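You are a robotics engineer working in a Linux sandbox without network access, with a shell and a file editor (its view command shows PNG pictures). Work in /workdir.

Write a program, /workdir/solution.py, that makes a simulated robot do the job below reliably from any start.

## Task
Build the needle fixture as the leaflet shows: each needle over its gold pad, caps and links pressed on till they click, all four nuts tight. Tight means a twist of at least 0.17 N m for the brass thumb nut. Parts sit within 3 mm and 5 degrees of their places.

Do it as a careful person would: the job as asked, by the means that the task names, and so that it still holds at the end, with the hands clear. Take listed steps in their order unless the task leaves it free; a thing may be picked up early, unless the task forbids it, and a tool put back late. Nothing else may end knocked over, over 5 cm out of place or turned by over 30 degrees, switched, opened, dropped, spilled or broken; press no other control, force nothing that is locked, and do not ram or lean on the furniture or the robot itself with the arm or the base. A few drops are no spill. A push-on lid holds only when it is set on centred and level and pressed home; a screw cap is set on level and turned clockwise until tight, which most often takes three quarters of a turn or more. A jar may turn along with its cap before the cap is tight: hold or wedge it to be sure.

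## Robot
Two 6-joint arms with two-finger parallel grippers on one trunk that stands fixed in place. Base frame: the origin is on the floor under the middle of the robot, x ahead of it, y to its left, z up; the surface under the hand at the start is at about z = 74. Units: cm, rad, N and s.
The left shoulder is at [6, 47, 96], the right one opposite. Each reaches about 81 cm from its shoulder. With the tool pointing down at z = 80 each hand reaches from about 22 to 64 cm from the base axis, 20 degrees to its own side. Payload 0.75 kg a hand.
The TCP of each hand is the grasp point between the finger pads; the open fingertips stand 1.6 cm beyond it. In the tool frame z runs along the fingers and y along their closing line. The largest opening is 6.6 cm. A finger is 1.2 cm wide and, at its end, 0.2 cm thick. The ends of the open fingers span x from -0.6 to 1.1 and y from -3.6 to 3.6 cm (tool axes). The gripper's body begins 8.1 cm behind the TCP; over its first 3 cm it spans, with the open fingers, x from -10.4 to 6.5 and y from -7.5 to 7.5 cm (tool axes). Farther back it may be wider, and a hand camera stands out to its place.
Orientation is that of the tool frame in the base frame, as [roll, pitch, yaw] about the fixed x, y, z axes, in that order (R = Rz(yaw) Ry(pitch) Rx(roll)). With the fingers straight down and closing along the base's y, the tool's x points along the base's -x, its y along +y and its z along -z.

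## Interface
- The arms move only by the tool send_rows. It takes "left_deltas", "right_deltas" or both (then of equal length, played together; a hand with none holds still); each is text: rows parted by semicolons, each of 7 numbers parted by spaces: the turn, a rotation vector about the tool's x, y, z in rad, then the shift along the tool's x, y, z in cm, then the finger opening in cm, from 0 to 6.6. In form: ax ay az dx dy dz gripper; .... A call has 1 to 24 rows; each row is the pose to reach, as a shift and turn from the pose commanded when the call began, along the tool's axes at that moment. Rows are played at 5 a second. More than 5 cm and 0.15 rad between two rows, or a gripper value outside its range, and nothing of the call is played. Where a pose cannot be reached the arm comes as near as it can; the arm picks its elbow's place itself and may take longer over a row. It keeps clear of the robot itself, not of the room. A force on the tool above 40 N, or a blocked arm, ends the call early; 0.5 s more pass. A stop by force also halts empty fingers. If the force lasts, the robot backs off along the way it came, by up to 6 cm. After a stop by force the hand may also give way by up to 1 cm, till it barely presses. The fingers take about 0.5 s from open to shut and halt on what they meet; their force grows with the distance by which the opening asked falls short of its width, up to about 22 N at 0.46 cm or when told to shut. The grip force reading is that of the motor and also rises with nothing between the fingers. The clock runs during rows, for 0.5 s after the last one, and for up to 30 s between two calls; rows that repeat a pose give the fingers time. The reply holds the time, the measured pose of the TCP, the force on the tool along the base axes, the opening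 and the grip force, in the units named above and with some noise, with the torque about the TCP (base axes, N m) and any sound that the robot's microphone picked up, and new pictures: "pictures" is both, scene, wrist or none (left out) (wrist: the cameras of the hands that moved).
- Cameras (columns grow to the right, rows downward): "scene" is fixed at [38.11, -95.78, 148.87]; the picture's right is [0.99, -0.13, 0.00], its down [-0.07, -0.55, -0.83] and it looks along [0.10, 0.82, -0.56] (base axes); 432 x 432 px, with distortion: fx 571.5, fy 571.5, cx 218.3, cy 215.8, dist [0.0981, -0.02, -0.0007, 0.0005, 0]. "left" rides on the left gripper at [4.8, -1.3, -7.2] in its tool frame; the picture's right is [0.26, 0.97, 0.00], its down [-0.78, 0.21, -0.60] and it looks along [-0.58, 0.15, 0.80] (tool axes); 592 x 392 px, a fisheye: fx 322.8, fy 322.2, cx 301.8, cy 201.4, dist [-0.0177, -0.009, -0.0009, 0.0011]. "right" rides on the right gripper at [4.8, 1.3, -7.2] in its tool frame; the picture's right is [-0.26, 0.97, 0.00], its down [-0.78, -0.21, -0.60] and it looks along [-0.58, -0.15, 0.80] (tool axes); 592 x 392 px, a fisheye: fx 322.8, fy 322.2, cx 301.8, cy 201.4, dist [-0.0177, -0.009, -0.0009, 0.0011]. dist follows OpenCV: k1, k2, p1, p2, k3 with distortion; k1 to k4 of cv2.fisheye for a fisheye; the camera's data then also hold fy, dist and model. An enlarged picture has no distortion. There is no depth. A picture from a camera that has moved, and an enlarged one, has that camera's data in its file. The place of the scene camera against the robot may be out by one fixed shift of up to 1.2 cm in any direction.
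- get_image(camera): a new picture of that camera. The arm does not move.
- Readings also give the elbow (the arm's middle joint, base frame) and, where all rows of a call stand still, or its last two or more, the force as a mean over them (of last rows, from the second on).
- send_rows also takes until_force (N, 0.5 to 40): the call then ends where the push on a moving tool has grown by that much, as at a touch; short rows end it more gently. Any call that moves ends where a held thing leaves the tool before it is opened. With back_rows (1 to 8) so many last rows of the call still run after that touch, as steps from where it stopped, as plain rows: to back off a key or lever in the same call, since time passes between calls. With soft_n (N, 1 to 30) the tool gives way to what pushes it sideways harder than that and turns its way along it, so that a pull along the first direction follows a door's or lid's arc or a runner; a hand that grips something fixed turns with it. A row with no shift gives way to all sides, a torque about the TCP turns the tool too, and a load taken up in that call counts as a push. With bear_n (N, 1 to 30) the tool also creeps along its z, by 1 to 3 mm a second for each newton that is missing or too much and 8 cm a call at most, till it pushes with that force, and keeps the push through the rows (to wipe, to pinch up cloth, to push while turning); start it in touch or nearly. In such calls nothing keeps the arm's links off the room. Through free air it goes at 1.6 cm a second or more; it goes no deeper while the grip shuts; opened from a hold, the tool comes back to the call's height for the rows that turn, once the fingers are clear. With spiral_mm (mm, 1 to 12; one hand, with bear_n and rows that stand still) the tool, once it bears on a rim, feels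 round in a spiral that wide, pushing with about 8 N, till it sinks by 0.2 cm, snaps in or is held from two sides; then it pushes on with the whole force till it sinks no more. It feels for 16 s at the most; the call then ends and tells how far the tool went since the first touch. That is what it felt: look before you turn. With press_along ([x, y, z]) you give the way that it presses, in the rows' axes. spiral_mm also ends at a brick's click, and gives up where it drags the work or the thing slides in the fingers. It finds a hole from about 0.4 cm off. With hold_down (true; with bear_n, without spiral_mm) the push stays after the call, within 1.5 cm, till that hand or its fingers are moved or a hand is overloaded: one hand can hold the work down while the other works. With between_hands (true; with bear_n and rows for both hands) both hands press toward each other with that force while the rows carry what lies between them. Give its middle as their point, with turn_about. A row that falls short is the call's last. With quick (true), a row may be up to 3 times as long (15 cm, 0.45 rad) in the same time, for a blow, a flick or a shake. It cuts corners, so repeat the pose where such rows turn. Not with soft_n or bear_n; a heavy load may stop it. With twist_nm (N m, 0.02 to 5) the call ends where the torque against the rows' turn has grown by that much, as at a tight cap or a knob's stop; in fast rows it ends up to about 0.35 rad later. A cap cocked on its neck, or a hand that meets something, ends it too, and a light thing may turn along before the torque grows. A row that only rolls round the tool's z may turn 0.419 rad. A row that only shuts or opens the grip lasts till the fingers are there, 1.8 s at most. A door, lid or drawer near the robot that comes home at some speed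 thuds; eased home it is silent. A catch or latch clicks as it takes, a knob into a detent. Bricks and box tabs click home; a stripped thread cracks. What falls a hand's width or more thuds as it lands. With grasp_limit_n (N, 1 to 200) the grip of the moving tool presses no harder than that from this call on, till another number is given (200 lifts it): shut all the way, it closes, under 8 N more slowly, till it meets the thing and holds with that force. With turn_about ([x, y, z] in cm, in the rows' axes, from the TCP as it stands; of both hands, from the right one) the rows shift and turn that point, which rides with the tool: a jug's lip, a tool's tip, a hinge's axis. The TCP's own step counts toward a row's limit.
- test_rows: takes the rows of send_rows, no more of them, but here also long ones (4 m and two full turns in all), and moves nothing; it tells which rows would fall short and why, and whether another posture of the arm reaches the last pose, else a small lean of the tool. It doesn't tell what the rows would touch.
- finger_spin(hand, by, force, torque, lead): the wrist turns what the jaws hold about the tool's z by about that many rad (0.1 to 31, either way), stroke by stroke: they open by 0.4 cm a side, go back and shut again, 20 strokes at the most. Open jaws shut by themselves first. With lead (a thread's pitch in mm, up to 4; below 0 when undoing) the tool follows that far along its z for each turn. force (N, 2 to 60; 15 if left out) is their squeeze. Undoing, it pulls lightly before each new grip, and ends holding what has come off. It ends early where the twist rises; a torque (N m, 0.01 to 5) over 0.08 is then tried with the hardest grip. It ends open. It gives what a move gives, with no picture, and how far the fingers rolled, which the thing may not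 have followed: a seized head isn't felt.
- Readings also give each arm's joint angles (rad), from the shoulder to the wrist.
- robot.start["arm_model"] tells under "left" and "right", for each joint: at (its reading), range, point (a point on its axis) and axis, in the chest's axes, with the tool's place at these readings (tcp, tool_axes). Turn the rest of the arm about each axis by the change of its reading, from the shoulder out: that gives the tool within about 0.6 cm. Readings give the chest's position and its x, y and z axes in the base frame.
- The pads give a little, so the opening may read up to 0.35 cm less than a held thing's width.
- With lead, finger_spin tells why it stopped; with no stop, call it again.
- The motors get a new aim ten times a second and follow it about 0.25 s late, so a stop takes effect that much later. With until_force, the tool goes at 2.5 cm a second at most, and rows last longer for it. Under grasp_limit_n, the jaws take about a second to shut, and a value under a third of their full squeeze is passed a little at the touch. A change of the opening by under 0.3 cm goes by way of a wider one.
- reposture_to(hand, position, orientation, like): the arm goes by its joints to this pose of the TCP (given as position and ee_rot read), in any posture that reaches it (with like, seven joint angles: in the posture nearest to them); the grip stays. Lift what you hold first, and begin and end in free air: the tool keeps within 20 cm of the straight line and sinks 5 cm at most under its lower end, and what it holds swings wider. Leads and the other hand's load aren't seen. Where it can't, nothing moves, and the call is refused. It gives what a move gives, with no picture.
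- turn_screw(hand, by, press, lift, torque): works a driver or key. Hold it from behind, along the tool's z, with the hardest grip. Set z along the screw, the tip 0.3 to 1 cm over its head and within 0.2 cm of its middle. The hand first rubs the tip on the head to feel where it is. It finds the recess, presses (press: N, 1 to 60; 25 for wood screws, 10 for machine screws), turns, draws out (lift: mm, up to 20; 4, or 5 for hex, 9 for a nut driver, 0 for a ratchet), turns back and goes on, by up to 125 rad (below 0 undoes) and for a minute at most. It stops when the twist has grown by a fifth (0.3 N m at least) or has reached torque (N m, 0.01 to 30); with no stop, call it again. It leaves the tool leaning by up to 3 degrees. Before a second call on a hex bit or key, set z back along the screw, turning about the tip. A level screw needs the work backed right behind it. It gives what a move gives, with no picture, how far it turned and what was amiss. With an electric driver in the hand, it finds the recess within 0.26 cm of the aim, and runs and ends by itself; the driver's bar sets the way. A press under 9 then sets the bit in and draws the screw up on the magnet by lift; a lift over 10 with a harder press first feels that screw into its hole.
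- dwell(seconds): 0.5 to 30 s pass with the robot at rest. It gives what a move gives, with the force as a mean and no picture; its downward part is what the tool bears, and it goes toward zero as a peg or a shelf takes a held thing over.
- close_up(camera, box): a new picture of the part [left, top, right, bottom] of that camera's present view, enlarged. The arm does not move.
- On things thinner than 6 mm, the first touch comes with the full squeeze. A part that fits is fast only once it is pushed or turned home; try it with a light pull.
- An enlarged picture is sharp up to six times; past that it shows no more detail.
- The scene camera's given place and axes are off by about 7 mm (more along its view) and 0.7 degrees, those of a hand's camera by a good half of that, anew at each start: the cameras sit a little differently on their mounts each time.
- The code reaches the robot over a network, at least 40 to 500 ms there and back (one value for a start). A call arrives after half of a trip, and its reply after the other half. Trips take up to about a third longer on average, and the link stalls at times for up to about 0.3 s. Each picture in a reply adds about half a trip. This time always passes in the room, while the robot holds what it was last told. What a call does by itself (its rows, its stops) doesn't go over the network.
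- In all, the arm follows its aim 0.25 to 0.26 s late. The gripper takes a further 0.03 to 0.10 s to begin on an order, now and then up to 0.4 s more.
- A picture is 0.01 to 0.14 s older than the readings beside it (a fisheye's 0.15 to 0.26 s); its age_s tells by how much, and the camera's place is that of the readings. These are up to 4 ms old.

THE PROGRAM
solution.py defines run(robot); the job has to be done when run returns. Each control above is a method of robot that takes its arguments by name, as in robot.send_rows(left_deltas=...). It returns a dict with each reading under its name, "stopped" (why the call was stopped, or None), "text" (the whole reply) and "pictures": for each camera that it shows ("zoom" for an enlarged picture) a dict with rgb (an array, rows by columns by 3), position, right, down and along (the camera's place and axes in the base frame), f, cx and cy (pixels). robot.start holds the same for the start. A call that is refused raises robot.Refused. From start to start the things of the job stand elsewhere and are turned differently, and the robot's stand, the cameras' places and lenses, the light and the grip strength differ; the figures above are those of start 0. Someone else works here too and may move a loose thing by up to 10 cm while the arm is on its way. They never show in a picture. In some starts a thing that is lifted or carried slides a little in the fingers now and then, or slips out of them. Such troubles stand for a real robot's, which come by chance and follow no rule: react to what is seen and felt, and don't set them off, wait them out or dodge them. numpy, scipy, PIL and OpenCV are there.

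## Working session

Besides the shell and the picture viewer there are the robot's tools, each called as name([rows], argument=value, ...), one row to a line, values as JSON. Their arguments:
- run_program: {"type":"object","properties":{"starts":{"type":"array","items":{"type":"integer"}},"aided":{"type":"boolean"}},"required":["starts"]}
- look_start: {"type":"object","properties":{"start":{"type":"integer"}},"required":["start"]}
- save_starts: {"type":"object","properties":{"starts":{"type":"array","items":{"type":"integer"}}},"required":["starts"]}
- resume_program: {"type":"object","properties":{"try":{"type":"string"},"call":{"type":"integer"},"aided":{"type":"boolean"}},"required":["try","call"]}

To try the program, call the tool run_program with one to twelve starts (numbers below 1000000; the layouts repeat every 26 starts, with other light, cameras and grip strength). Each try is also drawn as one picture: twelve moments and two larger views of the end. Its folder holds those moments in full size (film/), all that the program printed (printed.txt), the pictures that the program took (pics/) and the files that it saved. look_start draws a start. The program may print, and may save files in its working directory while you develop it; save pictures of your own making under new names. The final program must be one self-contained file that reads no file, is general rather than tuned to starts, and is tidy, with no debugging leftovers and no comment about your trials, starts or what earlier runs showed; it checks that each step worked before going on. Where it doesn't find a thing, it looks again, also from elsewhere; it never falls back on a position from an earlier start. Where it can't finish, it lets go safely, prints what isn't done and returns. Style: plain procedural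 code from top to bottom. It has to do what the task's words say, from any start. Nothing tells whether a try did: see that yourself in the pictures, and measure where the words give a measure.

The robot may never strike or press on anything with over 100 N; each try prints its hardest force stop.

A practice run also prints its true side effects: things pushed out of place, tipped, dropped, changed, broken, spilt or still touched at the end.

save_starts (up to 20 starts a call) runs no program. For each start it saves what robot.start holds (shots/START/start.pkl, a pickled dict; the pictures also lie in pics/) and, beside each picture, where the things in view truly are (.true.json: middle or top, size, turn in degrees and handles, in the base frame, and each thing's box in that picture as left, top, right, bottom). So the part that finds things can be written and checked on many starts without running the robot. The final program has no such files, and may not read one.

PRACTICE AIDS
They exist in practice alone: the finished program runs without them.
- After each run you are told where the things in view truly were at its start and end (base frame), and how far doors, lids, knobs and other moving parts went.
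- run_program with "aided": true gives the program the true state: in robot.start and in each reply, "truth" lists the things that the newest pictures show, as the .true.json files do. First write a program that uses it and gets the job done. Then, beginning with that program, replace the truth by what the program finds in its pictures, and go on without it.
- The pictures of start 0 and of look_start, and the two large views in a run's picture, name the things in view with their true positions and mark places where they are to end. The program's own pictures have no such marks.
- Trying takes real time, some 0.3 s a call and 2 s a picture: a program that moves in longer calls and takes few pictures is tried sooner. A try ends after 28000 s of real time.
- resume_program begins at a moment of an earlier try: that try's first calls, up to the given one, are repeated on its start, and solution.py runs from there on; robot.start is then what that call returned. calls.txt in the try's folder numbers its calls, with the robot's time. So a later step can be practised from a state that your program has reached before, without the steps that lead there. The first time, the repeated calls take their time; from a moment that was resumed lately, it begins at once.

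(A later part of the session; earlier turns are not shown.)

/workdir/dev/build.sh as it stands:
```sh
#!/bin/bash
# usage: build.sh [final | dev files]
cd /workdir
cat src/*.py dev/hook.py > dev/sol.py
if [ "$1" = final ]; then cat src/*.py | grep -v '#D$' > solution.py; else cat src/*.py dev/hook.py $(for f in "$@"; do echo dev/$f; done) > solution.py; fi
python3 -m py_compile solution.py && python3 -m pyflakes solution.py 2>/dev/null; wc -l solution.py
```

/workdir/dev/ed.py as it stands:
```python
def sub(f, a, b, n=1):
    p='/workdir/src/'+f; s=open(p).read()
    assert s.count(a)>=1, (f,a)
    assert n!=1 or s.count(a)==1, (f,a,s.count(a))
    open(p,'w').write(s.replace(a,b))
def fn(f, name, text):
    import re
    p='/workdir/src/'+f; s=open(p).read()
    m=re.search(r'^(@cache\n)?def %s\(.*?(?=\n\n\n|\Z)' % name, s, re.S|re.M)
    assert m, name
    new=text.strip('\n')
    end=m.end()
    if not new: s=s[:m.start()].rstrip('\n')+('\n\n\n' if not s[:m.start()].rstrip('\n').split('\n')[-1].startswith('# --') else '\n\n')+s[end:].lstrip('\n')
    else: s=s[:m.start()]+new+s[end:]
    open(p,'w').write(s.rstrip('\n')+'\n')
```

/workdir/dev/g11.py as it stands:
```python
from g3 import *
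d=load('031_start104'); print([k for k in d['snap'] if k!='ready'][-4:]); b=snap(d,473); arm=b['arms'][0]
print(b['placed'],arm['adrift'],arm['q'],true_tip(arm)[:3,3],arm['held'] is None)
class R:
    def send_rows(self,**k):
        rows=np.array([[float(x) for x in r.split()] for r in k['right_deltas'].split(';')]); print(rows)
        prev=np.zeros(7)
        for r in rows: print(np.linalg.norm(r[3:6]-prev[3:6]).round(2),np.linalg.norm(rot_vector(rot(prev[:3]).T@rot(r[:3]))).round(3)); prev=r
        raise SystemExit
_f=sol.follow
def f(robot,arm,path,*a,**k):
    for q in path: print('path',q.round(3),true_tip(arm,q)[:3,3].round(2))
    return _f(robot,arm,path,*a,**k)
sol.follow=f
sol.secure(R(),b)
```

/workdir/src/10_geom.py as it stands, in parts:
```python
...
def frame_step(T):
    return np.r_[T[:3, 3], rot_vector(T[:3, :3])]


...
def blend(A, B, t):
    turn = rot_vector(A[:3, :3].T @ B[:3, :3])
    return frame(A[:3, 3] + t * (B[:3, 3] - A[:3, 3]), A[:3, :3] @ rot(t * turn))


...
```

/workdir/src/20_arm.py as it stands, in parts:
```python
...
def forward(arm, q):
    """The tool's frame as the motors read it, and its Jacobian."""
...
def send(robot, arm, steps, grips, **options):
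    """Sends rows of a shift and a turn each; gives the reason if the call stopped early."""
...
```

```bash
cd /workdir; cat src/75_fit.py
```

```text
# ---------------------------------------------------------------- fitting a part

def sight_base(robot, bench, arm, around):
    """A view of the base round a point, and the base's frame as that view shows it."""
    inward = (bench["plate"][:3, 3] - around) * [0.25, 0.25, 0]
    for radius, rough in ((6.0, False), (11.0, False), (11.0, True)):
        if not rough:
            view = look(robot, arm, np.r_[box_round(around, radius - 1.0), box_round(around + inward, radius)])
        sight = sight_plate(view, bench["plate"], rough)
        if sight is not None:
            seen = view["frame"] @ inv(sight["frame"])
            note("  dots #%d %d" % (view["n"], sight["count"]), (apply(seen @ inv(bench["plate"]), around) - around).round(2), np.degrees(rot_vector(seen[:3, :3] @ bench["plate"][:3, :3].T)).round(1))  #D
            if lean_of(seen) < 0.06:
                bench["plate"] = bench["planned plate"] = flat_frame(seen[0, 3], seen[1, 3], PLATE_TOP, yaw_of(seen))
                return view, seen
    bench["base lost"] = True
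    raise RuntimeError("the base isn't where it was")


def aim_at(robot, bench, arm, goal):
    """Sees the base and the held part in one picture; gives the fingertips' frame with the part at its goal."""
    view, seen = sight_base(robot, bench, arm, place_of(held_part(arm)))
    if check_held(arm, view) < 0.35:
        raise RuntimeError("the %s sits askew in the fingers" % arm["held"]["kind"])
    return seen @ goal @ inv(arm["held"]["pose"])


def settle(robot, arm, tip, offset):
    """Comes down on tip in stages, each making up for the miss of the last; gives the offset that it takes."""
    for _ in range(2):
        glide(robot, arm, raised(shifted(tip, offset), 1.0))
        for height in (0.5, 0.0):
            glide(robot, arm, raised(shifted(tip, offset), height), 0.5)
            miss = miss_of(arm, tip) * [1, 1, 0]
            note("    settle", miss_of(arm, raised(tip, height)).round(2))  #D
            offset = np.clip(offset + 0.5 * miss, -0.4, 0.4)
        if np.linalg.norm(miss) < 0.1:
            break
    return offset


def wiggle(robot, arm, tip, size, turn):
    """Feels round tip in a spiral, pressing lightly."""
    path = []
    for t in np.linspace(0, 1, 21)[1:]:
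        shift = size * np.sqrt(t) * np.array([np.cos(15 * t), np.sin(15 * t), 0]) * (t < 1)
        pose = frame(tip[:3, 3] + shift, rot_z(turn * np.sin(3 * np.pi * t)) @ tip[:3, :3])
        path.append(joints_for(arm, pose, arm["q"]))
    follow(robot, arm, path)


def sink_to(robot, arm, tip, offset, height, feel):
    """Lowers the held part to a height over its goal, feeling round if asked; tells whether it got there."""
    glide(robot, arm, raised(shifted(tip, offset), height), 0.4)
    note("    sink to %.2f" % height, (-miss_of(arm, tip)).round(2), st(arm))  #D
    if -miss_of(arm, tip)[2] > height + 0.3 and feel:
        turn = 0.035 if SHAPES[arm["held"]["kind"]]["period"] else 0.0
        wiggle(robot, arm, raised(shifted(tip, offset), height), 0.3, turn)
        note("    wiggled", (-miss_of(arm, tip)).round(2), st(arm))  #D
    return -miss_of(arm, tip)[2] < height + 0.3


def press(robot, arm, tip):
    """Presses straight down toward tip, harder and harder, till a click is heard or the hand slips past it."""
    for force in (8, 14, 19, 23, 27, 31):
        miss = miss_of(arm, tip)
        if not arm["clicked"] and miss[2] < 0.55 and np.linalg.norm(miss[:2]) < 0.45:
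            q = joints_for(arm, raised(tip, -miss[2]), arm["q"])
            J = forward(arm, q)[1]
            way = np.sign(np.linalg.solve(J, [0, 0, -1, 0, 0, 0])) * [0, 1, 1, 0, 0, 0]
            play(robot, arm, [lead(arm, q, way) - J[2] * force / STIFFNESS] * 3)
            note("    press", force, (-miss_of(arm, tip)).round(2), st(arm))  #D
    play(robot, arm, [lead(arm, arm["q"], 0)] * 2)


def push_home(robot, arm, step, tip, offset, misses, refits):
    """Takes the held part from over its place down into it; tells whether it may be let go there."""
    kind, _, entry = step
    if kind == "nut":
        return sink_to(robot, arm, tip, offset, 0.45, False) or -miss_of(arm, tip)[2] < 0.9
    if kind == "board":
        sink_to(robot, arm, tip, offset, -0.2, False)
        wiggle(robot, arm, raised(shifted(tip, offset), -0.3), 0.4, 0.03)
        note("    wiggled", (-miss_of(arm, tip)).round(2), st(arm))  #D
        return -miss_of(arm, tip)[2] < 0.2
    if not sink_to(robot, arm, tip, offset, entry - 0.6, misses > 0):
        return False
    if kind in SNAPS:
        press(robot, arm, shifted(tip, miss_of(arm, tip) * [-0.5, -0.5, 0]))
        return arm["clicked"] or (misses * refits > 0 and np.linalg.norm(miss_of(arm, tip) * [2, 2, 1]) < 0.6)
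    offset = (offset - miss_of(arm, tip) * [1, 1, 0]) / 2
    if not sink_to(robot, arm, tip, offset, entry - 1.3, True):
        return False
    return sink_to(robot, arm, tip, offset, -0.05, kind != "pillar") or kind == "pillar"


def insert(robot, bench, arm, step):
    """Puts the held part in its place, and leaves the fingers on it."""
    kind, goal, entry = step
    TAG[0] = "fit " + kind  #D
    costs = site_costs(bench, arm, step, np.array([arm["held"]["grip"]]), bench["plate"])[:, 0]
    if not np.isfinite(costs.min()):
        raise RuntimeError("the %s can't be fitted as it is held" % kind)
    goal, as_taken = flat_frame(*goal) @ turns_of(kind)[costs.argmin()], arm["held"]["pose"]
    move_over(robot, arm, lifted(bench["plate"] @ goal @ inv(as_taken)))
    tip, offset, misses = aim_at(robot, bench, arm, goal), np.zeros(3), 0
    arm["clicked"] = False
    for attempt in range(7):
        offset = settle(robot, arm, raised(tip, entry + 0.45), offset)
        tip = aim_at(robot, bench, arm, goal)
        note("  off", (-miss_of(arm, tip)).round(2))  #D
        if np.linalg.norm(miss_of(arm, tip)[:2]) < 0.12 + 0.03 * attempt:
            if push_home(robot, arm, step, tip, offset, misses, bench["refits"]):
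                return tip
            misses += 1
            glide(robot, arm, raised(true_tip(arm), entry + 1.5 + miss_of(arm, tip)[2]), 1.0)
            if misses == 4:
                break
            if misses == 2:
                arm["held"]["pose"] = as_taken
            tip = aim_at(robot, bench, arm, goal)
    bench["refits"] += 1
    raise RuntimeError("the %s won't go in" % kind)


def roll_to(robot, arm, angle, grip, stride=0.41, **options):
    """Sets the grip, then rolls the wrist alone; gives the reason if that stopped early."""
    by = angle + arm["sign"] * arm["q"][5]
    count = int(abs(by) / stride) + 1
    steps = [np.r_[0, 0, 0, 0, 0, by * min(1, i / count)] for i in range(count + 2)]
    return send(robot, arm, steps, [grip] * len(steps), **options)


def grip_nut(robot, arm, point):
    """Turns the wrist back, brings its axis over a stud and the fingertips to point, and shuts them on the nut."""
    if roll_to(robot, arm, -2.75, 3.3):
        return False
    wrist = inv(step_frame(arm["errors"][6:12]) @ arm["mount"] @ arm["tip"])
    off_axis = wrist[:3, 2] * wrist[2, 3] / wrist[2, 2] - wrist[:3, 3]
    tip = hand_frame(point, yaw_of(true_tip(arm)) + np.pi) @ frame(off_axis)
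    note("    regrip", (-miss_of(arm, tip)).round(2))  #D
    if np.linalg.norm(miss_of(arm, tip) * [1, 1, 0.7]) > 0.28:
        settle(robot, arm, tip, np.zeros(3))
    play(robot, arm, [lead(arm, joints_for(arm, tip, arm["q"]), 0)] * 3, 0.0)
    note("        ->", (-miss_of(arm, tip)).round(2), st(arm))  #D
    return arm["width"] > 1.9 and np.linalg.norm(miss_of(arm, tip)) < 0.65


def stroke(robot, arm, angle, stride, twist):
    """Turns the nut in the fingers till the wrist is at angle; tells whether the twist rose by that much first."""
    stopped = roll_to(robot, arm, angle, 0.0, stride, twist_nm=twist)
    note("    stroke %.2f q5 %.2f z %.2f" % (stride, arm["q"][5], true_tip(arm)[2, 3] - PLATE_TOP), st(arm))  #D
    return "torque" in (stopped or "")


def screw_down(robot, arm, point):
    """Turns the nut in the fingers down in quick strokes and tight in a slow one; tells whether it came tight."""
    seated, stops = False, 0
    for _ in range(22):
        if seated and (stroke(robot, arm, -1.8, 0.1, NUT_TWIST) or stops == 4):
            return True
        seated = not seated and stroke(robot, arm, 2.75, 0.41, 0.1)
        stops += seated
        if not grip_nut(robot, arm, point):
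            return False
    return False


def in_place(robot, bench, arm, step):
    """Looks from above whether a part sits where it belongs; one that is seen beside its place is loose again."""
    kind, goal, _ = step
    TAG[0] = "check " + kind  #D
    part = {"kind": kind, "pose": bench["plate"] @ flat_frame(*goal), "merit": 0.0, "weakest": 0.5}
    allowed = np.array([0.2, 0.14, 0.04]) + 0.03 * bench["refits"] if kind == "board" else np.array([0.25, 0.25, 0.06])
    wanted = 2 if kind in SNAPS else 1
    for lean, roll in ((0.0, 0.0), (0.25, 0.35), (0.1, -0.35)):
        view_from(robot, arm, place_of(part), 19, 0.3, lean, 0.0, roll)
        view, seen = sight_base(robot, bench, arm, place_of(part))
        view["least"] = 0.5
        depth = 0.2 if kind == "nut" and not bench["placed"]["fast"] else 0.0
        pose = make_out([view], kind, [seen @ flat_frame(*goal)], 0.15, depth)
        off, merit = frame_step(inv(seen @ flat_frame(*goal)) @ pose), merit_of([view], kind, pose)
        LOG[view["n"]]["fit"] = (kind, pose)  #D
        note("  check #%d %.2f" % (view["n"], merit), off[:3].round(2), np.degrees(off[3:]).round(1), truth_of(robot, kind))  #D
        if "arm" in kind and wrong_way_up(view, SHAPES[kind], pose):
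            pose = rolled(pose, np.pi)
        elif merit > 0.4 and (np.abs(off[[0, 1, 5]]) < allowed).all():
            wanted -= 1
        if not wanted:
            return True
        if merit > part["merit"]:
            part.update(pose=pose, merit=merit)
    if part["merit"] > LIKELY:
        bench["parts"].append(part)
    else:
        lose(bench, part)
    return False


def press_on_top(robot, bench, arm, step):
    """Presses on a part that stands in its place with the shut fingertips; tells whether it clicked."""
    kind, goal, _ = step
    top = apply(bench["plate"] @ flat_frame(*goal), [0, 0, body_of(SHAPES[kind])[:, 2].max()])
    tip = hand_frame(top, heading_to(arm, top))
    arm["clicked"] = False
    move_over(robot, arm, raised(tip, 2.5), 0.0)
    settle(robot, arm, raised(tip, 0.9), np.zeros(3))
    press(robot, arm, tip)
    glide(robot, arm, raised(true_tip(arm), 3.0))
    return arm["clicked"]


def tighten_again(robot, bench, arm, step):
    """Takes hold of a nut that stands on its stud and screws it down; tells whether it came tight."""
    stud = apply(bench["plate"] @ flat_frame(*step[1]), [0, 0, NUT_GRIP])
    move_over(robot, arm, raised(hand_frame(stud, heading_to(arm, stud)), 3.0), 3.6)
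    try:
        return grip_nut(robot, arm, stud) and screw_down(robot, arm, stud)
    finally:
        let_go(robot, arm, 3.3)


def secure(robot, bench):
    """Checks the part last put in, and presses or screws it home if it isn't yet."""
    step = kind, goal, _ = STEPS[len(bench["fitted"])]
    placed = bench["placed"]
    arm = call_on(robot, bench, nearest_arm(bench, apply(bench["plate"], goal[:3])))
    if not (kind in SNAPS and placed["fast"]) and not in_place(robot, bench, arm, step):
        bench.update(placed=None, refits=bench["refits"] + 1)
        raise RuntimeError("the %s isn't in place" % kind)
    if placed["fast"] or placed["tries"] == 3:
        bench["fitted"].append({"kind": kind, "goal": flat_frame(*goal), "fast": placed["fast"]})
        bench.update(placed=None, refits=0)
        note("FITTED", kind, placed["fast"])  #D
    else:
        placed["tries"] += 1
        placed["fast"] = (tighten_again if kind == "nut" else press_on_top)(robot, bench, arm, step)


def fit_next(robot, bench):
    """Takes the leaflet's next part and fits it, or brings it to where that can be done."""
    step = kind, _, _ = STEPS[len(bench["fitted"])]
    parts = [part for part in bench["parts"] if part["kind"] == kind]
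    if not parts:
        if not search(robot, bench, kind, True):
            raise LookupError("no %s is to be found" % kind)
        return
    _, arm, grip, part = min([direct_way(bench, part, step) + (part,) for part in parts], key=lambda way: way[0])
    note("direct %s %.1f" % (kind, _))  #D
    if grip is None or lying_on(bench, part):
        relay(robot, bench, part)
        return
    take(robot, bench, arm, part, grip)
    tip = insert(robot, bench, arm, step)
    stud = apply(tip @ arm["held"]["pose"], [0, 0, NUT_GRIP])
    bench["placed"], arm["held"] = {"fast": False, "tries": 0}, None
    try:
        bench["placed"]["fast"] = screw_down(robot, arm, stud) if kind == "nut" else kind not in SNAPS or arm["clicked"]
    finally:
        let_go(robot, arm, min(grip["opening"], grip["width"] + 1.2))
```

```bash
cd /workdir; sed -n '/^def follow/,$p' src/20_arm.py | tail -n +6; grep -n "^def " src/30_camera.py src/45_start.py src/40_calibrate.py src/57_stock.py src/80_drag.py; cat dev/g3.py; cat dev/n.sh
```

```text
src/30_camera.py:5:def project(view, points):
src/30_camera.py:19:def seen_from(view, T):
src/30_camera.py:23:def inside(view, pixels, border=4):
src/30_camera.py:28:def sample(image, pixels):
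src/30_camera.py:33:def look(robot, arm, points=None, least=50):
src/30_camera.py:54:def new_view(picture, arm, camera):
src/30_camera.py:61:def finger_points(points, side, width):
src/30_camera.py:65:def clear_of_fingers(view):
src/30_camera.py:79:def shown(view, pixels, margin=0.012):
src/30_camera.py:83:def softened(view, blur):
src/30_camera.py:87:def cut_out(view, centre, radius, scale):
src/30_camera.py:107:def from_above(view, low, high, z, scale):
src/30_camera.py:114:def line(a, b, spacing=0.15, trim=0.06):
src/30_camera.py:122:def find_edges(view, edges, reach):
src/45_start.py:5:def heading_to(arm, point):
src/45_start.py:10:def reach_to(arm, point):
src/45_start.py:14:def viewpoint(arm, target, distance, ahead, lean=0.0, turn=0.0, roll=0.0):
src/45_start.py:22:def straight_path(arm, q, tip):
src/45_start.py:35:def glide(robot, arm, tip, stride=2.5, grip=None):
src/45_start.py:39:def lifted(tip):
src/45_start.py:43:def way_up(arm, q):
src/45_start.py:53:def move_over(robot, arm, tip, grip=None):
src/45_start.py:69:def home_of(arm):
src/45_start.py:74:def send_home(robot, arms):
src/45_start.py:81:def call_on(robot, bench, arm):
src/45_start.py:87:def nearest_arm(bench, point):
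src/45_start.py:91:def view_from(robot, arm, target, distance, ahead, lean=0.0, turn=0.0, roll=0.0):
src/45_start.py:104:def start_view(robot, arm):
src/45_start.py:109:def scene_view(picture):
src/45_start.py:115:def add_sight(bench, arm, view, rough=False):
src/45_start.py:122:def locate_base(robot, bench, arm, guess):
src/45_start.py:143:def calibrate(robot, bench, arm, move_plate, count):
src/45_start.py:155:def look_down(robot, arm, target, turn=0.0):
src/40_calibrate.py:5:def find_dots(view, scale=30):
src/40_calibrate.py:24:def match_dots(points, slack, turns, scales):
src/40_calibrate.py:42:def sight_plate(view, plate, rough=False):
src/40_calibrate.py:76:def refit(bench, arm, move_plate):
src/40_calibrate.py:100:def find_plate(views, guess):
src/40_calibrate.py:127:def plate_corners(plate, extra=0.0, z=0.0):
src/40_calibrate.py:134:def measure_fingers(arm, view):
src/57_stock.py:5:def place_of(part):
src/57_stock.py:9:def box_round(centre, radius):
src/57_stock.py:13:def look_at(robot, arm, part, extra):
src/57_stock.py:17:def over_plate(plate, points, extra=0.0):
src/57_stock.py:21:def others_than(bench, part):
src/57_stock.py:25:def count_of(bench, kind):
src/57_stock.py:29:def lacking(bench, kind):
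src/57_stock.py:33:def rivals(bench, kind, pose):
src/57_stock.py:46:def taken(bench, kind, pose, merit=1.0):
src/57_stock.py:52:def add_part(bench, find):
src/57_stock.py:59:def views_of(views, centre, radius):
src/57_stock.py:67:def hemmed_in(bench, kind, pose):
src/57_stock.py:75:def examine(bench, views, kind, guess, rolls):
src/57_stock.py:92:def examine_askew(bench, views, kind, guess):
src/57_stock.py:100:def odds(bench, find):
src/57_stock.py:110:def inspect(robot, bench, part):
src/57_stock.py:130:def candidates(bench, views, kind, rest, anywhere):
src/57_stock.py:148:def take_stock(robot, bench, views, kind, anywhere):
src/57_stock.py:170:def survey(robot, bench, targets, kinds, turn=0.0, anywhere=False):
src/57_stock.py:187:def search(robot, bench, kind, needed=False):
src/57_stock.py:210:def lose(bench, part):
src/57_stock.py:217:def lying_on(bench, part):
src/80_drag.py:5:def upright_reach(arm, toward):
src/80_drag.py:13:def out_of_reach(bench, plate):
src/80_drag.py:20:def fits_from_afar(bench):
src/80_drag.py:26:def dragged(plate, handle, shift):
src/80_drag.py:33:def swept_by(plates):
src/80_drag.py:40:def handle_for(bench, arm):
src/80_drag.py:48:def room_round(bench, handle, parts):
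src/80_drag.py:56:def pull_costs(arm, handle, grips, plates, layers):
src/80_drag.py:67:def plan_drag(bench):
src/80_drag.py:94:def find_base(robot, bench, arm, guess):
src/80_drag.py:104:def bring_base(robot, bench):
from off import *
import zlib, sol
def snap(d,c):
    k=max(k for k in d['snap'] if k!='ready' and k<=c); b=pickle.loads(zlib.decompress(d['snap'][k])); b.setdefault('tried',[]); return b
def replay_inspect(run,call,kind,pose=None):
    d=load(run); b=snap(d,call)
    vs=[v for v in d['views'] if v['tag']=='inspect' and call-6<=v['call']<=call][-2:]
    it=iter(vs); sol.view_from=lambda *a,**k: True; sol.look_at=lambda *a,**k: next(it); sol.call_on=lambda r,b,a:a
    return d,b,vs
if __name__=='__main__':
    ims=[]
    for run,call,kind,c,rest in (('026_start38',375,'red link',(36.1,9,74.5),1),('026_start42',378,'red link',(41.7,28.3,75.5),0),('026_start44',465,'black link',(38.9,.1,74.5),1),('026_start58',215,'board',(45.5,1.4,74.8),0)):
        d,b,vs=replay_inspect(run,call,kind); sh=SHAPES[kind]
        sp=sorted(spot(vs[0],sh,sh['rests'][rest],np.array(c),1.5),key=lambda s:-s[0])
        g=sp[0][1] if sp else shifted(resting(sh,sh['rests'][rest]),[c[0],c[1],0])
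        t=time.time(); f=sol.inspect(None,b,dict(kind=kind,pose=g,merit=0.4))
        print(run,kind,round(f['merit'],2),round(f['weakest'],2),place_of(f).round(1),f['pose'][2,:3].round(2),'%.1fs'%(time.time()-t))
        for v in vs:
            k=cut_out(v,place_of(f),radius_of(sh)+1.5,150/(radius_of(sh)+1.5)); k['rgb']=k['rgb'].clip(0,255).astype(np.uint8)
            ims.append(dots_on(k,edges_from(sh,f['pose'],k['frame'][:3,3]))[:298,:298])
        b['parts']=[p for p in b['parts'] if p['kind']!=kind]+[f]; r=relay_way(b,f); print('   relay',round(r[0],1),r[1]['side'],None if r[2] is None else (r[2]['width'],r[2]['cost']))
    show(ims,4)
#!/bin/bash
# n.sh run/start from to [filter-out]
awk -v a=$2 -v b=$3 '$1>=a && $1<=b' /workdir/runs/${1/\//_start}/notes.txt | grep -v -E "${4:-^$}" | sed -E 's/^ *([0-9]+) +[0-9]+/\1/; s/  +/ /g; s/\[ /[/g; s/ \]/]/g; s/stopped in row//; s/\(the readings.*//; s/; the commanded pose.*//' | cut -c1-${W:-150}
```

```bash
cd /workdir/dev; cat > e54.py <<'EOF'
from ed import *
fn('20_arm.py','play','''
def play(robot, arm, commands, grip=None):
    """Sends joint commands, with more rows between those that lie far apart."""
    poses = [arm["aim"]]
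    for q in commands:
        last, pose = poses[-1], forward(arm, q)[0]
        gap = frame_step(inv(last) @ pose)
        count = int(max(np.linalg.norm(gap[:3]) / 4.6, np.linalg.norm(gap[3:]) / 0.143)) + 1
        poses += [blend(last, pose, i / count) for i in range(1, count)] + [pose]
    for first in range(1, len(poses), 24):
        steps = [frame_step(inv(arm["aim"]) @ pose) for pose in poses[first:first + 24]]
        stopped = send(robot, arm, steps, [arm["grip"] if grip is None else grip] * len(steps))
        if stopped:
            raise RuntimeError(stopped)
''')
EOF
python3 e54.py; ./build.sh; python3 g11.py; for s in 104 106 108 110 112 114 116 118 120 122 126 129; do echo "== $s"; grep -h TROUBLE ../runs/031_start$s/notes.txt | sed -E 's/^ *[0-9]+ +[0-9]+ +//' | cut -c1-90 | sort | uniq -c; done
```

```text
2678 solution.py
[411, 436, 438, 473]
{'fast': True, 'tries': 0} False [0.646 0.737 1.302 0.034 1.01  0.014] [ 48.745 -15.027  78.996] True
path [0.646 0.737 1.302 0.034 1.01  0.014] [ 48.75 -15.03  79.  ]
path [0.646 0.698 1.283 0.035 1.067 0.014] [ 48.75 -15.03  81.5 ]
path [0.646 0.663 1.257 0.035 1.127 0.013] [ 48.75 -15.03  84.  ]
path [ 0.661  0.698  1.14   0.044  1.318 -0.033] [ 47.4  -14.8   85.44]
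[[ 0.002  0.009  0.     0.08  -0.08   0.51   6.6  ]
 [ 0.    -0.007 -0.003 -0.55   0.05  -2.88   6.6  ]
 [-0.001 -0.007 -0.005 -0.76   0.15  -5.37   6.6  ]
 [-0.008  0.063 -0.036 -0.21   0.75  -5.34   6.6  ]
 [-0.015  0.132 -0.068  0.34   1.35  -5.32   6.6  ]
 [-0.015  0.132 -0.068  0.34   1.35  -5.32   6.6  ]
 [-0.014  0.125 -0.066  0.27   1.27  -5.63   6.6  ]]
0.52 0.009
3.45 0.016
2.5 0.002
0.81 0.077
0.81 0.076
0.0 0.0
0.33 0.007
== 104
     29 TROUBLE row 4 steps farther than a row can; nothing moved 
      1 TROUBLE stopped in row 10 (right hand): the held thing left the tool; the commanded pose i
      1 TROUBLE the cap doesn't lie as it did 
      1 TROUBLE the fingers didn't get hold of the cap 
== 106
      9 TROUBLE the fingers didn't get hold of the black arm 
      3 TROUBLE the fingers didn't get hold of the pillar 
      1 TROUBLE the pillar doesn't lie as it did 
      1 TROUBLE the pillar won't go in 
== 108
      1 TROUBLE the board doesn't lie as it did 
      1 TROUBLE the fingers didn't get hold of the board 
== 110
     14 TROUBLE no way to move the nut 
      1 TROUBLE stopped in row 9 (right hand): the held thing left the tool; the commanded pose is
      1 TROUBLE the pillar won't go in 
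== 112
      1 TROUBLE stopped in row 10 (right hand): the held thing left the tool; the commanded pose i
      1 TROUBLE the board doesn't lie as it did 
      1 TROUBLE the fingers didn't get hold of the board 
      1 TROUBLE the fingers didn't get hold of the yellow arm 
== 114
== 116
      1 TROUBLE stopped in row 10 (right hand): the held thing left the tool; the commanded pose i
      1 TROUBLE stopped in row 16 (right hand): the held thing left the tool; the commanded pose i
      2 TROUBLE stopped in row 9 (right hand): the held thing left the tool; the commanded pose is
      3 TROUBLE the fingers didn't get hold of the red arm 
== 118
      1 TROUBLE stopped in row 5 (right hand): the held thing left the tool; the commanded pose is
== 120
      1 TROUBLE the cap doesn't lie as it did 
      1 TROUBLE the fingers didn't get hold of the cap 
== 122
== 126
== 129
```

```bash
cd /workdir/dev; W=170 ./n.sh 031/106 725 900 "settle|sink|dots|blotch" | head -90; sed -n 1,104p ../src/45_start.py
```

```text
726 check #167 0.86 [-0.09 -0.07 0.] [0. -0. 0.2] 
726 FITTED green arm True
726 direct black arm inf
726 relay cost 5.9
726 take black arm left [59.7 10.5 75.8] lean 37 x 0.0 w 1.79 span 1.79 cost 0.0
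731 seen #168 0.72 [0.02 -0.08 -0.01] [0.3 -0. 0.6]
734 at grip [-0.07 0.84 0.39]
736 shut 0.01 of 1.79
738 TROUBLE the fingers didn't get hold of the black arm 
738 direct black arm inf
738 relay cost 9.9
738 take black arm left [59.7 10.4 75.8] lean 28 x 0.0 w 1.79 span 1.79 cost 5.8
743 seen #169 0.54 [-0.27 2.02 -0.01] [0.1 0. -6.1]
746 at grip [-0.33 -1.08 1.09]
747 TROUBLE the fingers didn't get hold of the black arm 
747 search black arm 2
757 inspect black arm 0.66 -> 0.59 odds 0.62 [59.8 12.3 75.7] lean 177
757 direct black arm inf
757 relay cost 34.0
757 take black arm left [59.8 12.3 75.7] lean 41 x 4.5 w 0.57 span 0.57 cost 7.0
759 seen #176 0.71 [-0.12 -0.17 0.] [-0.2 -0.5 1.4]
762 at grip [0.43 0.94 1.21]
763 TROUBLE the fingers didn't get hold of the black arm 
763 direct black arm inf
763 relay cost 36.3
763 take black arm left [59.7 12.1 75.7] lean 41 x 4.5 w 0.57 span 0.57 cost 7.0
766 seen #177 0.69 [0.82 -0.34 0.02] [0.2 -0.1 -0.4]
769 at grip [-0.37 -0.88 1.35]
770 TROUBLE the fingers didn't get hold of the black arm 
770 search black arm 2
781 inspect black arm 0.63 -> 0.56 odds 0.59 [61. 11.4 75.7] lean 177
781 direct black arm inf
781 relay cost 34.3
781 take black arm left [61. 11.4 75.7] lean 49 x 4.5 w 0.57 span 0.57 cost 7.0
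783 seen #184 0.86 [-0.06 -0.12 0.01] [-0.3 -0.6 1.3]
786 at grip [0.52 1.27 1.55]
787 TROUBLE the fingers didn't get hold of the black arm 
787 direct black arm inf
787 relay cost 37.4
787 take black arm left [61. 11.3 75.7] lean 41 x 4.5 w 0.57 span 0.57 cost 7.0
790 seen #185 0.65 [0.9 -0.48 0.02] [0.1 -0.2 0.6]
793 at grip [0.06 -0.37 1.5]
794 TROUBLE the fingers didn't get hold of the black arm 
794 search black arm 2
805 inspect black arm 0.42 -> -0.31 odds -0.25 [69.3 12.9 71.9] lean 58
809 inspect black arm 0.38 -> 0.51 odds 0.57 [56. 9. 75.7] lean 58
809 direct black arm inf
809 relay cost 21.4
809 take black arm left [56. 9. 75.7] lean 40 x 0.0 w 0.89 span 0.89 cost 5.0
811 seen #194 0.44 [0.12 0.64 -0.01] [0.3 0. -4.5]
814 at grip [-0.41 -0.26 0.13]
815 shut 0.00 of 0.89
817 TROUBLE the fingers didn't get hold of the black arm 
817 direct black arm inf
817 relay cost 27.3
817 take black arm left [56.1 9.6 75.7] lean 39 x 0.0 w 0.89 span 0.89 cost 5.8
819 seen #195 0.52 [-0.03 0.23 -0.] [0.4 0.1 3.5]
822 at grip [-0.27 0.02 0.01]
823 shut 0.00 of 0.89
825 TROUBLE the fingers didn't get hold of the black arm 
825 search black arm 2
835 inspect black arm 0.63 -> 0.54 odds 0.52 [62.2 10.7 75.7] lean 176
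839 inspect black arm 0.51 -> 0.53 odds 0.51 [62. 10.9 76.] lean 174
843 inspect black arm 0.47 -> 0.49 odds 0.52 [56.2 8.4 74.6] lean 87
843 search black arm 4
859 inspect black arm 0.46 -> 0.49 odds 0.52 [56.1 8.8 75.6] lean 59
863 inspect black arm 0.48 -> 0.57 odds 0.55 [62.1 10.6 75.6] lean 177
870 inspect black arm 0.38 -> 0.26 odds 0.29 [73. -5.3 75.2] lean 31
870 search black arm 14


# ---------------------------------------------------------------- getting about

def heading_to(arm, point):
    offset = np.asarray(point)[:2] - arm["points"][1, :2]
    return np.arctan2(offset[1], offset[0])


def reach_to(arm, point):
    return np.linalg.norm(np.asarray(point)[:2] - arm["points"][1, :2])


def viewpoint(arm, target, distance, ahead, lean=0.0, turn=0.0, roll=0.0):
    """The fingertips' frame from which the camera sees target so far off, at an angle ahead of the fingers."""
    hand = hand_frame((0, 0, 0), heading_to(arm, target) + turn, lean) @ frame(R=rot([roll, 0, 0]))
    camera = inv(arm["tip"])[:3, 3]
    way = np.array([-np.sin(ahead), -camera[1] / 10, np.cos(ahead)])
    return shifted(hand, target - hand[:3, :3] @ (camera + distance * way))


def straight_path(arm, q, tip):
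    """Joint angles along the straight line from where q puts the fingertips to the frame tip."""
    start, path = true_tip(arm, q), []
    step = frame_step(inv(start) @ tip)
    count = int(max(np.linalg.norm(step[:3]) / 2.5, np.linalg.norm(step[3:]) / 0.2)) + 1
    for t in np.linspace(0, 1, count + 1)[1:]:
        q = joints_for(arm, blend(start, tip, t), q)
        if margin_of(arm, q) < -0.25:
            raise RuntimeError("out of the %s arm's reach" % arm["side"])
        path.append(q)
    return path


def glide(robot, arm, tip, stride=2.5, grip=None):
    follow(robot, arm, straight_path(arm, arm["q"], tip), stride, grip)


def lifted(tip):
    return raised(tip, max(0.0, CARRY - tip[2, 3]))


def way_up(arm, q):
    """Joint angles that take the fingertips to carrying height: straight up, or from the shoulder at full stretch."""
    path = [q]
    while true_tip(arm, path[-1])[2, 3] < CARRY - 0.05:
        tip = true_tip(arm, path[-1])
        higher = joints_for(arm, raised(tip, min(2.5, CARRY - tip[2, 3])), path[-1])
        path.append(higher if margin_of(arm, higher) > -0.15 else path[-1] - [0, 0.03, 0, 0, 0, 0])
    return path


def move_over(robot, arm, tip, grip=None):
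    """Goes up, across and down to tip."""
    end = joints_for(arm, tip)
    if margin_of(arm, end) < -0.25:
        raise RuntimeError("out of the %s arm's reach" % arm["side"])
    path, down = way_up(arm, arm["q"]), way_up(arm, end)[::-1]
    if arm["adrift"]:
        follow(robot, arm, path)
        take_command(robot, arm, arm["q"])
        path = [arm["q"]]
    start, change = path[-1], down[0] - path[-1]
    for t in np.linspace(0, 1, int(np.abs(change).max() / 0.5) + 2)[1:-1]:
        path.append(way_up(arm, start + t * change)[-1])
    follow(robot, arm, path + down, 4.0, grip)


def home_of(arm):
    place = np.array([28, 38 * arm["sign"], 98])
    return hand_frame(place, heading_to(arm, place))


def send_home(robot, arms):
    for arm in arms:
        if np.linalg.norm((true_tip(arm) - home_of(arm))[:3, 3]) > 5:
            move_over(robot, arm, home_of(arm))
            arm["adrift"] = True


def call_on(robot, bench, arm):
    """Gets the other arm out of this one's way."""
    send_home(robot, [other for other in bench["arms"] if other is not arm])
    return arm


def nearest_arm(bench, point):
    return min(bench["arms"], key=lambda arm: reach_to(arm, point))


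def view_from(robot, arm, target, distance, ahead, lean=0.0, turn=0.0, roll=0.0):
    """Takes the camera to a viewpoint, leaning further if it is out of reach."""
    for more in np.radians([0, 8, 16, 24, 32, 40, 48]):
        tip = viewpoint(arm, target, distance, ahead, lean + more, turn, roll)
        tip = lifted(tip)
        if margin_of(arm, joints_for(arm, tip)) > 0.02:
            move_over(robot, arm, tip, OPEN)
            return True
    return False


# ---------------------------------------------------------------- finding the base, and each arm's errors

def start_view(robot, arm):
```

```bash
cd /workdir/dev; W=170 ./n.sh 031/106 870 1010 "settle|sink|dots|blotch" | head -40; ls ../runs/031_start106; ls ../shots | head -80 | tr '\n' ' '; ls ../runs | grep -E "start(2|28|54|80|106)$"
```

```text
870 inspect black arm 0.38 -> 0.26 odds 0.29 [73. -5.3 75.2] lean 31
870 search black arm 14
925 inspect black arm 0.63 -> 0.48 odds 0.46 [62.1 10.8 75.9] lean 173
929 inspect black arm 0.63 -> 0.56 odds 0.54 [61.9 10.9 76.] lean 175
936 inspect black arm 0.47 -> 0.34 odds 0.37 [73.8 -5.4 76.] lean 138
943 inspect black arm 0.42 -> -0.31 odds -0.28 [70.2 12. 72.6] lean 85
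950 inspect black arm 0.36 -> 0.38 odds 0.46 [37.8 -25.7 74.8] lean 91
950 doubtful 0.59 [61.9 10.9 76.]
950 direct black arm inf
950 relay cost 34.6
950 take black arm left [61.9 10.9 76.] lean 47 x 4.5 w 0.57 span 0.57 cost 7.0
956 seen #258 0.69 [0.31 -0.2 -0.02] [-0.2 0.1 1.6]
959 at grip [-0.2 -0.8 1.02]
960 TROUBLE the fingers didn't get hold of the black arm 
960 direct black arm inf
960 relay cost 37.6
960 take black arm left [62.3 10.7 76.] lean 48 x 4.5 w 0.57 span 0.72 cost 12.0
963 seen #259 0.60 [0.34 -0.43 -0.02] [-0.1 -0.2 0.5]
966 at grip [0.07 0.14 0.21]
967 shut 0.50 of 0.57
968 put black arm [44.1 -1.2 74.8] lean 74 cost 22.4
971 in hand #260 [0.23 0.11 0.11 0.17] w 0.43 [0.65 0.04 0.2 0. 0.1 0.]
972 down [-0. 0.09 -0.29]
974 search black arm 2
990 inspect black arm 0.92 -> 0.89 odds 0.97 [43.9 2.9 74.5] lean 8
990 direct black arm 0.9
990 take black arm right [43.9 2.9 74.5] lean 8 x 0.0 w 1.79 span 1.79 cost 0.0
995 seen #267 0.87 [-0. -0.04 -0.03] [0.1 -0.1 -0.]
998 at grip [0.06 0.14 -0.13]
999 shut 1.57 of 1.79
1002 in hand #268 [0.77 0.7 0.69 0.62] w 1.57 [0.1 0.01 -0.04 0. 0.2 0.1]
1006 in hand #269 [0.73 0.65 0.65 0.6] w 1.57 [0.1 0.02 -0.04 -0. 0.2 -0.]
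1006 off [0.08 -0.12 2.15]
1010 in hand #270 [0.74 0.67 0.68 0.6] w 1.57 [0.1 0.01 -0.04 0. 0.2 0.]
1010 off [-0. -0.03 2.02]
calls.txt
film.png
log.pkl
notes.txt
printed.txt
solution.py
0 1 10 11 12 13 14 15 16 17 18 19 2 26 2600 2601 2602 2603 2604 2605 2606 2607 2608 2609 2610 2611 2612 2613 2614 2615 2616 2617 2618 2619 2626 2627 2628 2629 2630 2631 2632 2633 2634 2635 2636 2637 2638 2639 2640 2641 2642 2643 2644 2645 27 28 29 3 30 31 32 33 34 35 36 37 38 39 4 40 41 42 43 44 5 6 61 7 8 9 011_start2
014_start2
021_start2
022_start2
023_start2
024_start28
026_start54
030_start80
031_start106
```

View /workdir/runs/031_start106/film.png

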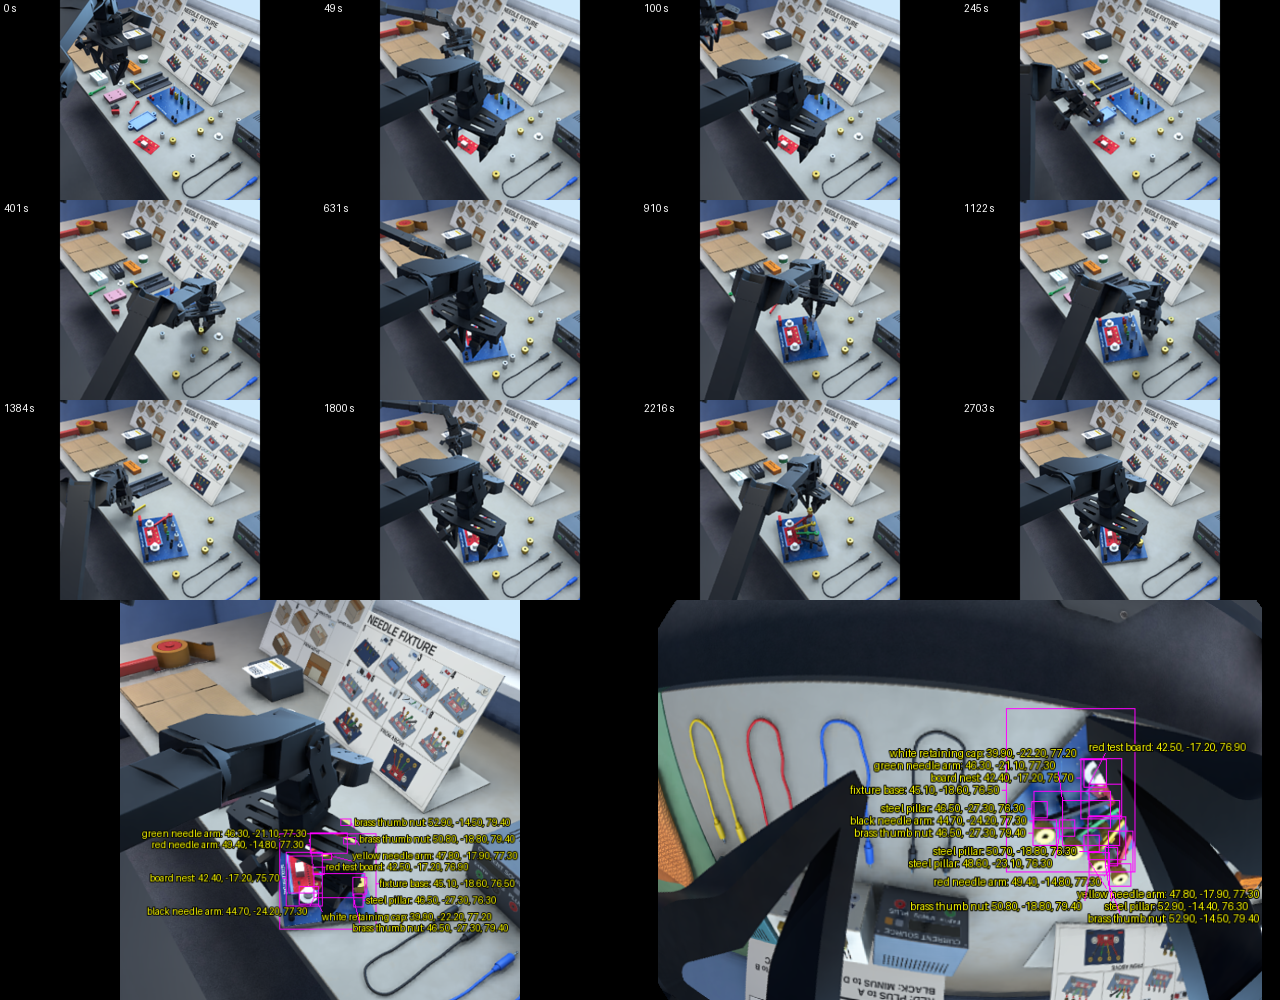

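```bash
cd /workdir/dev; ./build.sh; (time python3 mock.py 7) 2>&1 | tail -8; ./build.sh final; cd ..; python3 dev/lint.py; grep -n -E "#D|note\(|TAG|LOG|BENCH|truth|open\(|pickle|traceback|snapshot|checkpoint" solution.py | head; awk 'length>120' solution.py | wc -l; sed -n 1,60p solution.py
```

```text
2678 solution.py
   search green arm
   search green arm
fitted 18 sim time 1363 calls 562
cpu 28

real	0m28.396s
user	0m27.622s
sys	0m0.714s
2546 solution.py
undefined set()
[' link', 'arm_model', 'chest position', 'axis', 'tcp', 'tool_axes', 'point', 'down', 'along', 'position', '_position', '_ee_rot', '_joint angles', '_grip_width', 'snap', 'click', ' ', '_deltas', 'none', 'fisheye', 'zoom', 'ij', 'r', 'target', 'the fingers were stopped', 'torque', 'the base is not to be found', 'force']
0
"""Builds the needle fixture.  Lengths are in cm and angles in rad."""
from functools import cache
from itertools import product

import cv2
import numpy as np
from numpy.linalg import inv
from scipy import fft
from scipy.spatial import cKDTree
from scipy.spatial.transform import Rotation

# The arms.
JOINTS = [0, 1, 3, 4, 5, 6]
OPEN = 6.6
TIP_IN_TOOL = (0.3, 0.0, 1.6)
LAG_LOW = np.array([-2.5, -0.66, -13.0, -3.0, -4.0, -2.5]) / 1000
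LAG_HIGH = np.array([2.5, -0.1, -3.0, 3.0, 3.0, 2.5]) / 1000
STIFFNESS = 28500
ERROR_SPREAD = np.array([0.015, 0.01, 0.02, 0.05, 0.05, 0.05, 0.7, 0.7, 0.7, 0.006, 0.006, 0.006,
                         0.7, 0.7, 0.4, 0.006, 0.006, 0.003, 0.004, 0.006, 0.006])
ARM_NOISE = np.repeat([0.02, 0.001], 3)
# One finger, from the middle of its tip's inner edge: its outline, and solids that hold it.
FINGER_OUTLINE = [[0.495, 0.018, 0.018], [-0.495, 0.0, -0.018], [0.486, 0.175, 0.049],
                  [1.123, 1.51, -3.1], [-1.601, 0.307, -3.1]]
FINGER_HULLS = [
    [[0.5, 0, 0], [-0.5, 0, 0], [0.5, 0.18, 0.05], [-0.5, 0.18, 0.05], [1.35, 0.4, -4.2], [1.35, 2.0, -4.2],
     [-2.0, 0.4, -4.2], [-2.0, 2.0, -4.2]],
    [[1.5, 0.4, -4.2], [1.5, 3.0, -4.2], [-2.0, 0.4, -4.2], [-2.0, 3.0, -4.2], [2.0, 0.4, -7.5], [2.0, 3.0, -7.5],
     [-3.0, 0.6, -7.5], [-3.0, 3.0, -7.5]],
]
# Points on the gripper's body, its motor and its camera, and on their way in.
HAND_BODY = [point for xs, half, count, zs in (((-3, 0, 2.5), 7.5, 7, (-9.7,)), ((-3, 2.5), 7.5, 5, (-12.7, -17.7)),
                                               ((-7.5, -5.2), 2.0, 3, (-9.7,)), ((-10.4,), 2.0, 3, (-11, -18)),
                                               ((3.5,), 2.8, 3, (-7.3,)), ((6.5,), 2.8, 3, (-8.5, -11, -16.5)))
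             for point in product(xs, np.linspace(-half, half, count), zs)]

# The pictures: the least slope of an edge, and the merits from which a part is faint, likely, found and sure.
EDGE_SLOPE = 0.6
FAINT = 0.38
LIKELY = 0.52
FOUND = 0.57
SURE = 0.66

# The bench and the base.
TABLE = 74.0
PLATE_TOP = TABLE + 1.1
PLATE_HALF = np.array([7.5, 10.0])
AHEAD = np.array([52.0, 0.0, PLATE_TOP])
CARRY = TABLE + 10
OWN_STAND = 24.0
# Distance, angle ahead of the fingers, lean, turn and roll of the views that measure an arm.
CALIBRATION_VIEWS = [(34, 0.55, 0.1, 0.0, 0.0), (28, 0.5, 0.15, -0.6, 0.2), (25, 0.3, 0.5, -0.3, -0.2),
                     (30, 0.15, 0.6, 0.2, 0.1), (26, 0.5, 0.1, 0.5, -0.2), (38, 0.75, -0.1, 0.2, 0.0),
                     (25, 0.6, 0.0, -0.1, 0.0), (30, 0.4, 0.3, 0.4, 0.0), (30, 0.4, 0.3, -0.4, 0.0),
                     (34, 0.3, 0.5, 0.0, 0.0)]
# Places round the base over which the table is searched.
SURVEY = [(8, 0), (-6, 14), (8, 14), (8, 27), (-6, 27), (-20, 27), (-20, 14),
          (-20, 0), (-20, -14), (-20, -27), (-6, -27), (8, -27), (8, -14), (-6, -14)]
# The map of the table: its corner, its size in cells, and the heights at which it tells what is solid.
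MAP_LOW = np.array([18.0, -62.0])
```

```bash
cd /workdir; grep -n "#" solution.py | grep -v -- "-----" | cut -c1-170
```

```text
12:# The arms.
22:# One finger, from the middle of its tip's inner edge: its outline, and solids that hold it.
31:# Points on the gripper's body, its motor and its camera, and on their way in.
37:# The pictures: the least slope of an edge, and the merits from which a part is faint, likely, found and sure.
44:# The bench and the base.
51:# Distance, angle ahead of the fingers, lean, turn and roll of the views that measure an arm.
56:# Places round the base over which the table is searched.
59:# The map of the table: its corner, its size in cells, and the heights at which it tells what is solid.
65:# The parts.  A solid is (x, y, bottom, top, radius) or (x, y, bottom, top, half along x, half along y);
66:# a mark is an outline on one: (x, y, z, radius) or (x, y, z, half along x, half along y).
67:# "period" is the turn about z after which a part looks the same; "rests" are (roll, pitch, height) as it may lie.
98:# Ranges of log(red / green), log(blue / green) and log(brightness) for each colour.
107:# The base, in its own axes, from the top of its plate.
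115:# The leaflet's steps: a part, its x, y, z and yaw on the base, and how far over that it first touches.
125:# The twist at which a nut counts as tight, and the fingertips' height over its seat while they turn it.
129:# Ways to hold a part: where the pads touch, where the fingertips then are (across and past that), the widths along
130:# y and z there, the hand's headings, its largest lean, its rolls, and a cost; from 5 on the part can't be fitted so.
131:# For reach or room, the hand may come at some with a skew (tilt, turn and shift) that the shutting fingers take out.
162:# How a held part may have moved: its slide along the fingers, the spread of x, y, z, pitch and swivel, and a doubt.
165:# Solder dots printed on the base, in hundredths of a cm from its middle.
```

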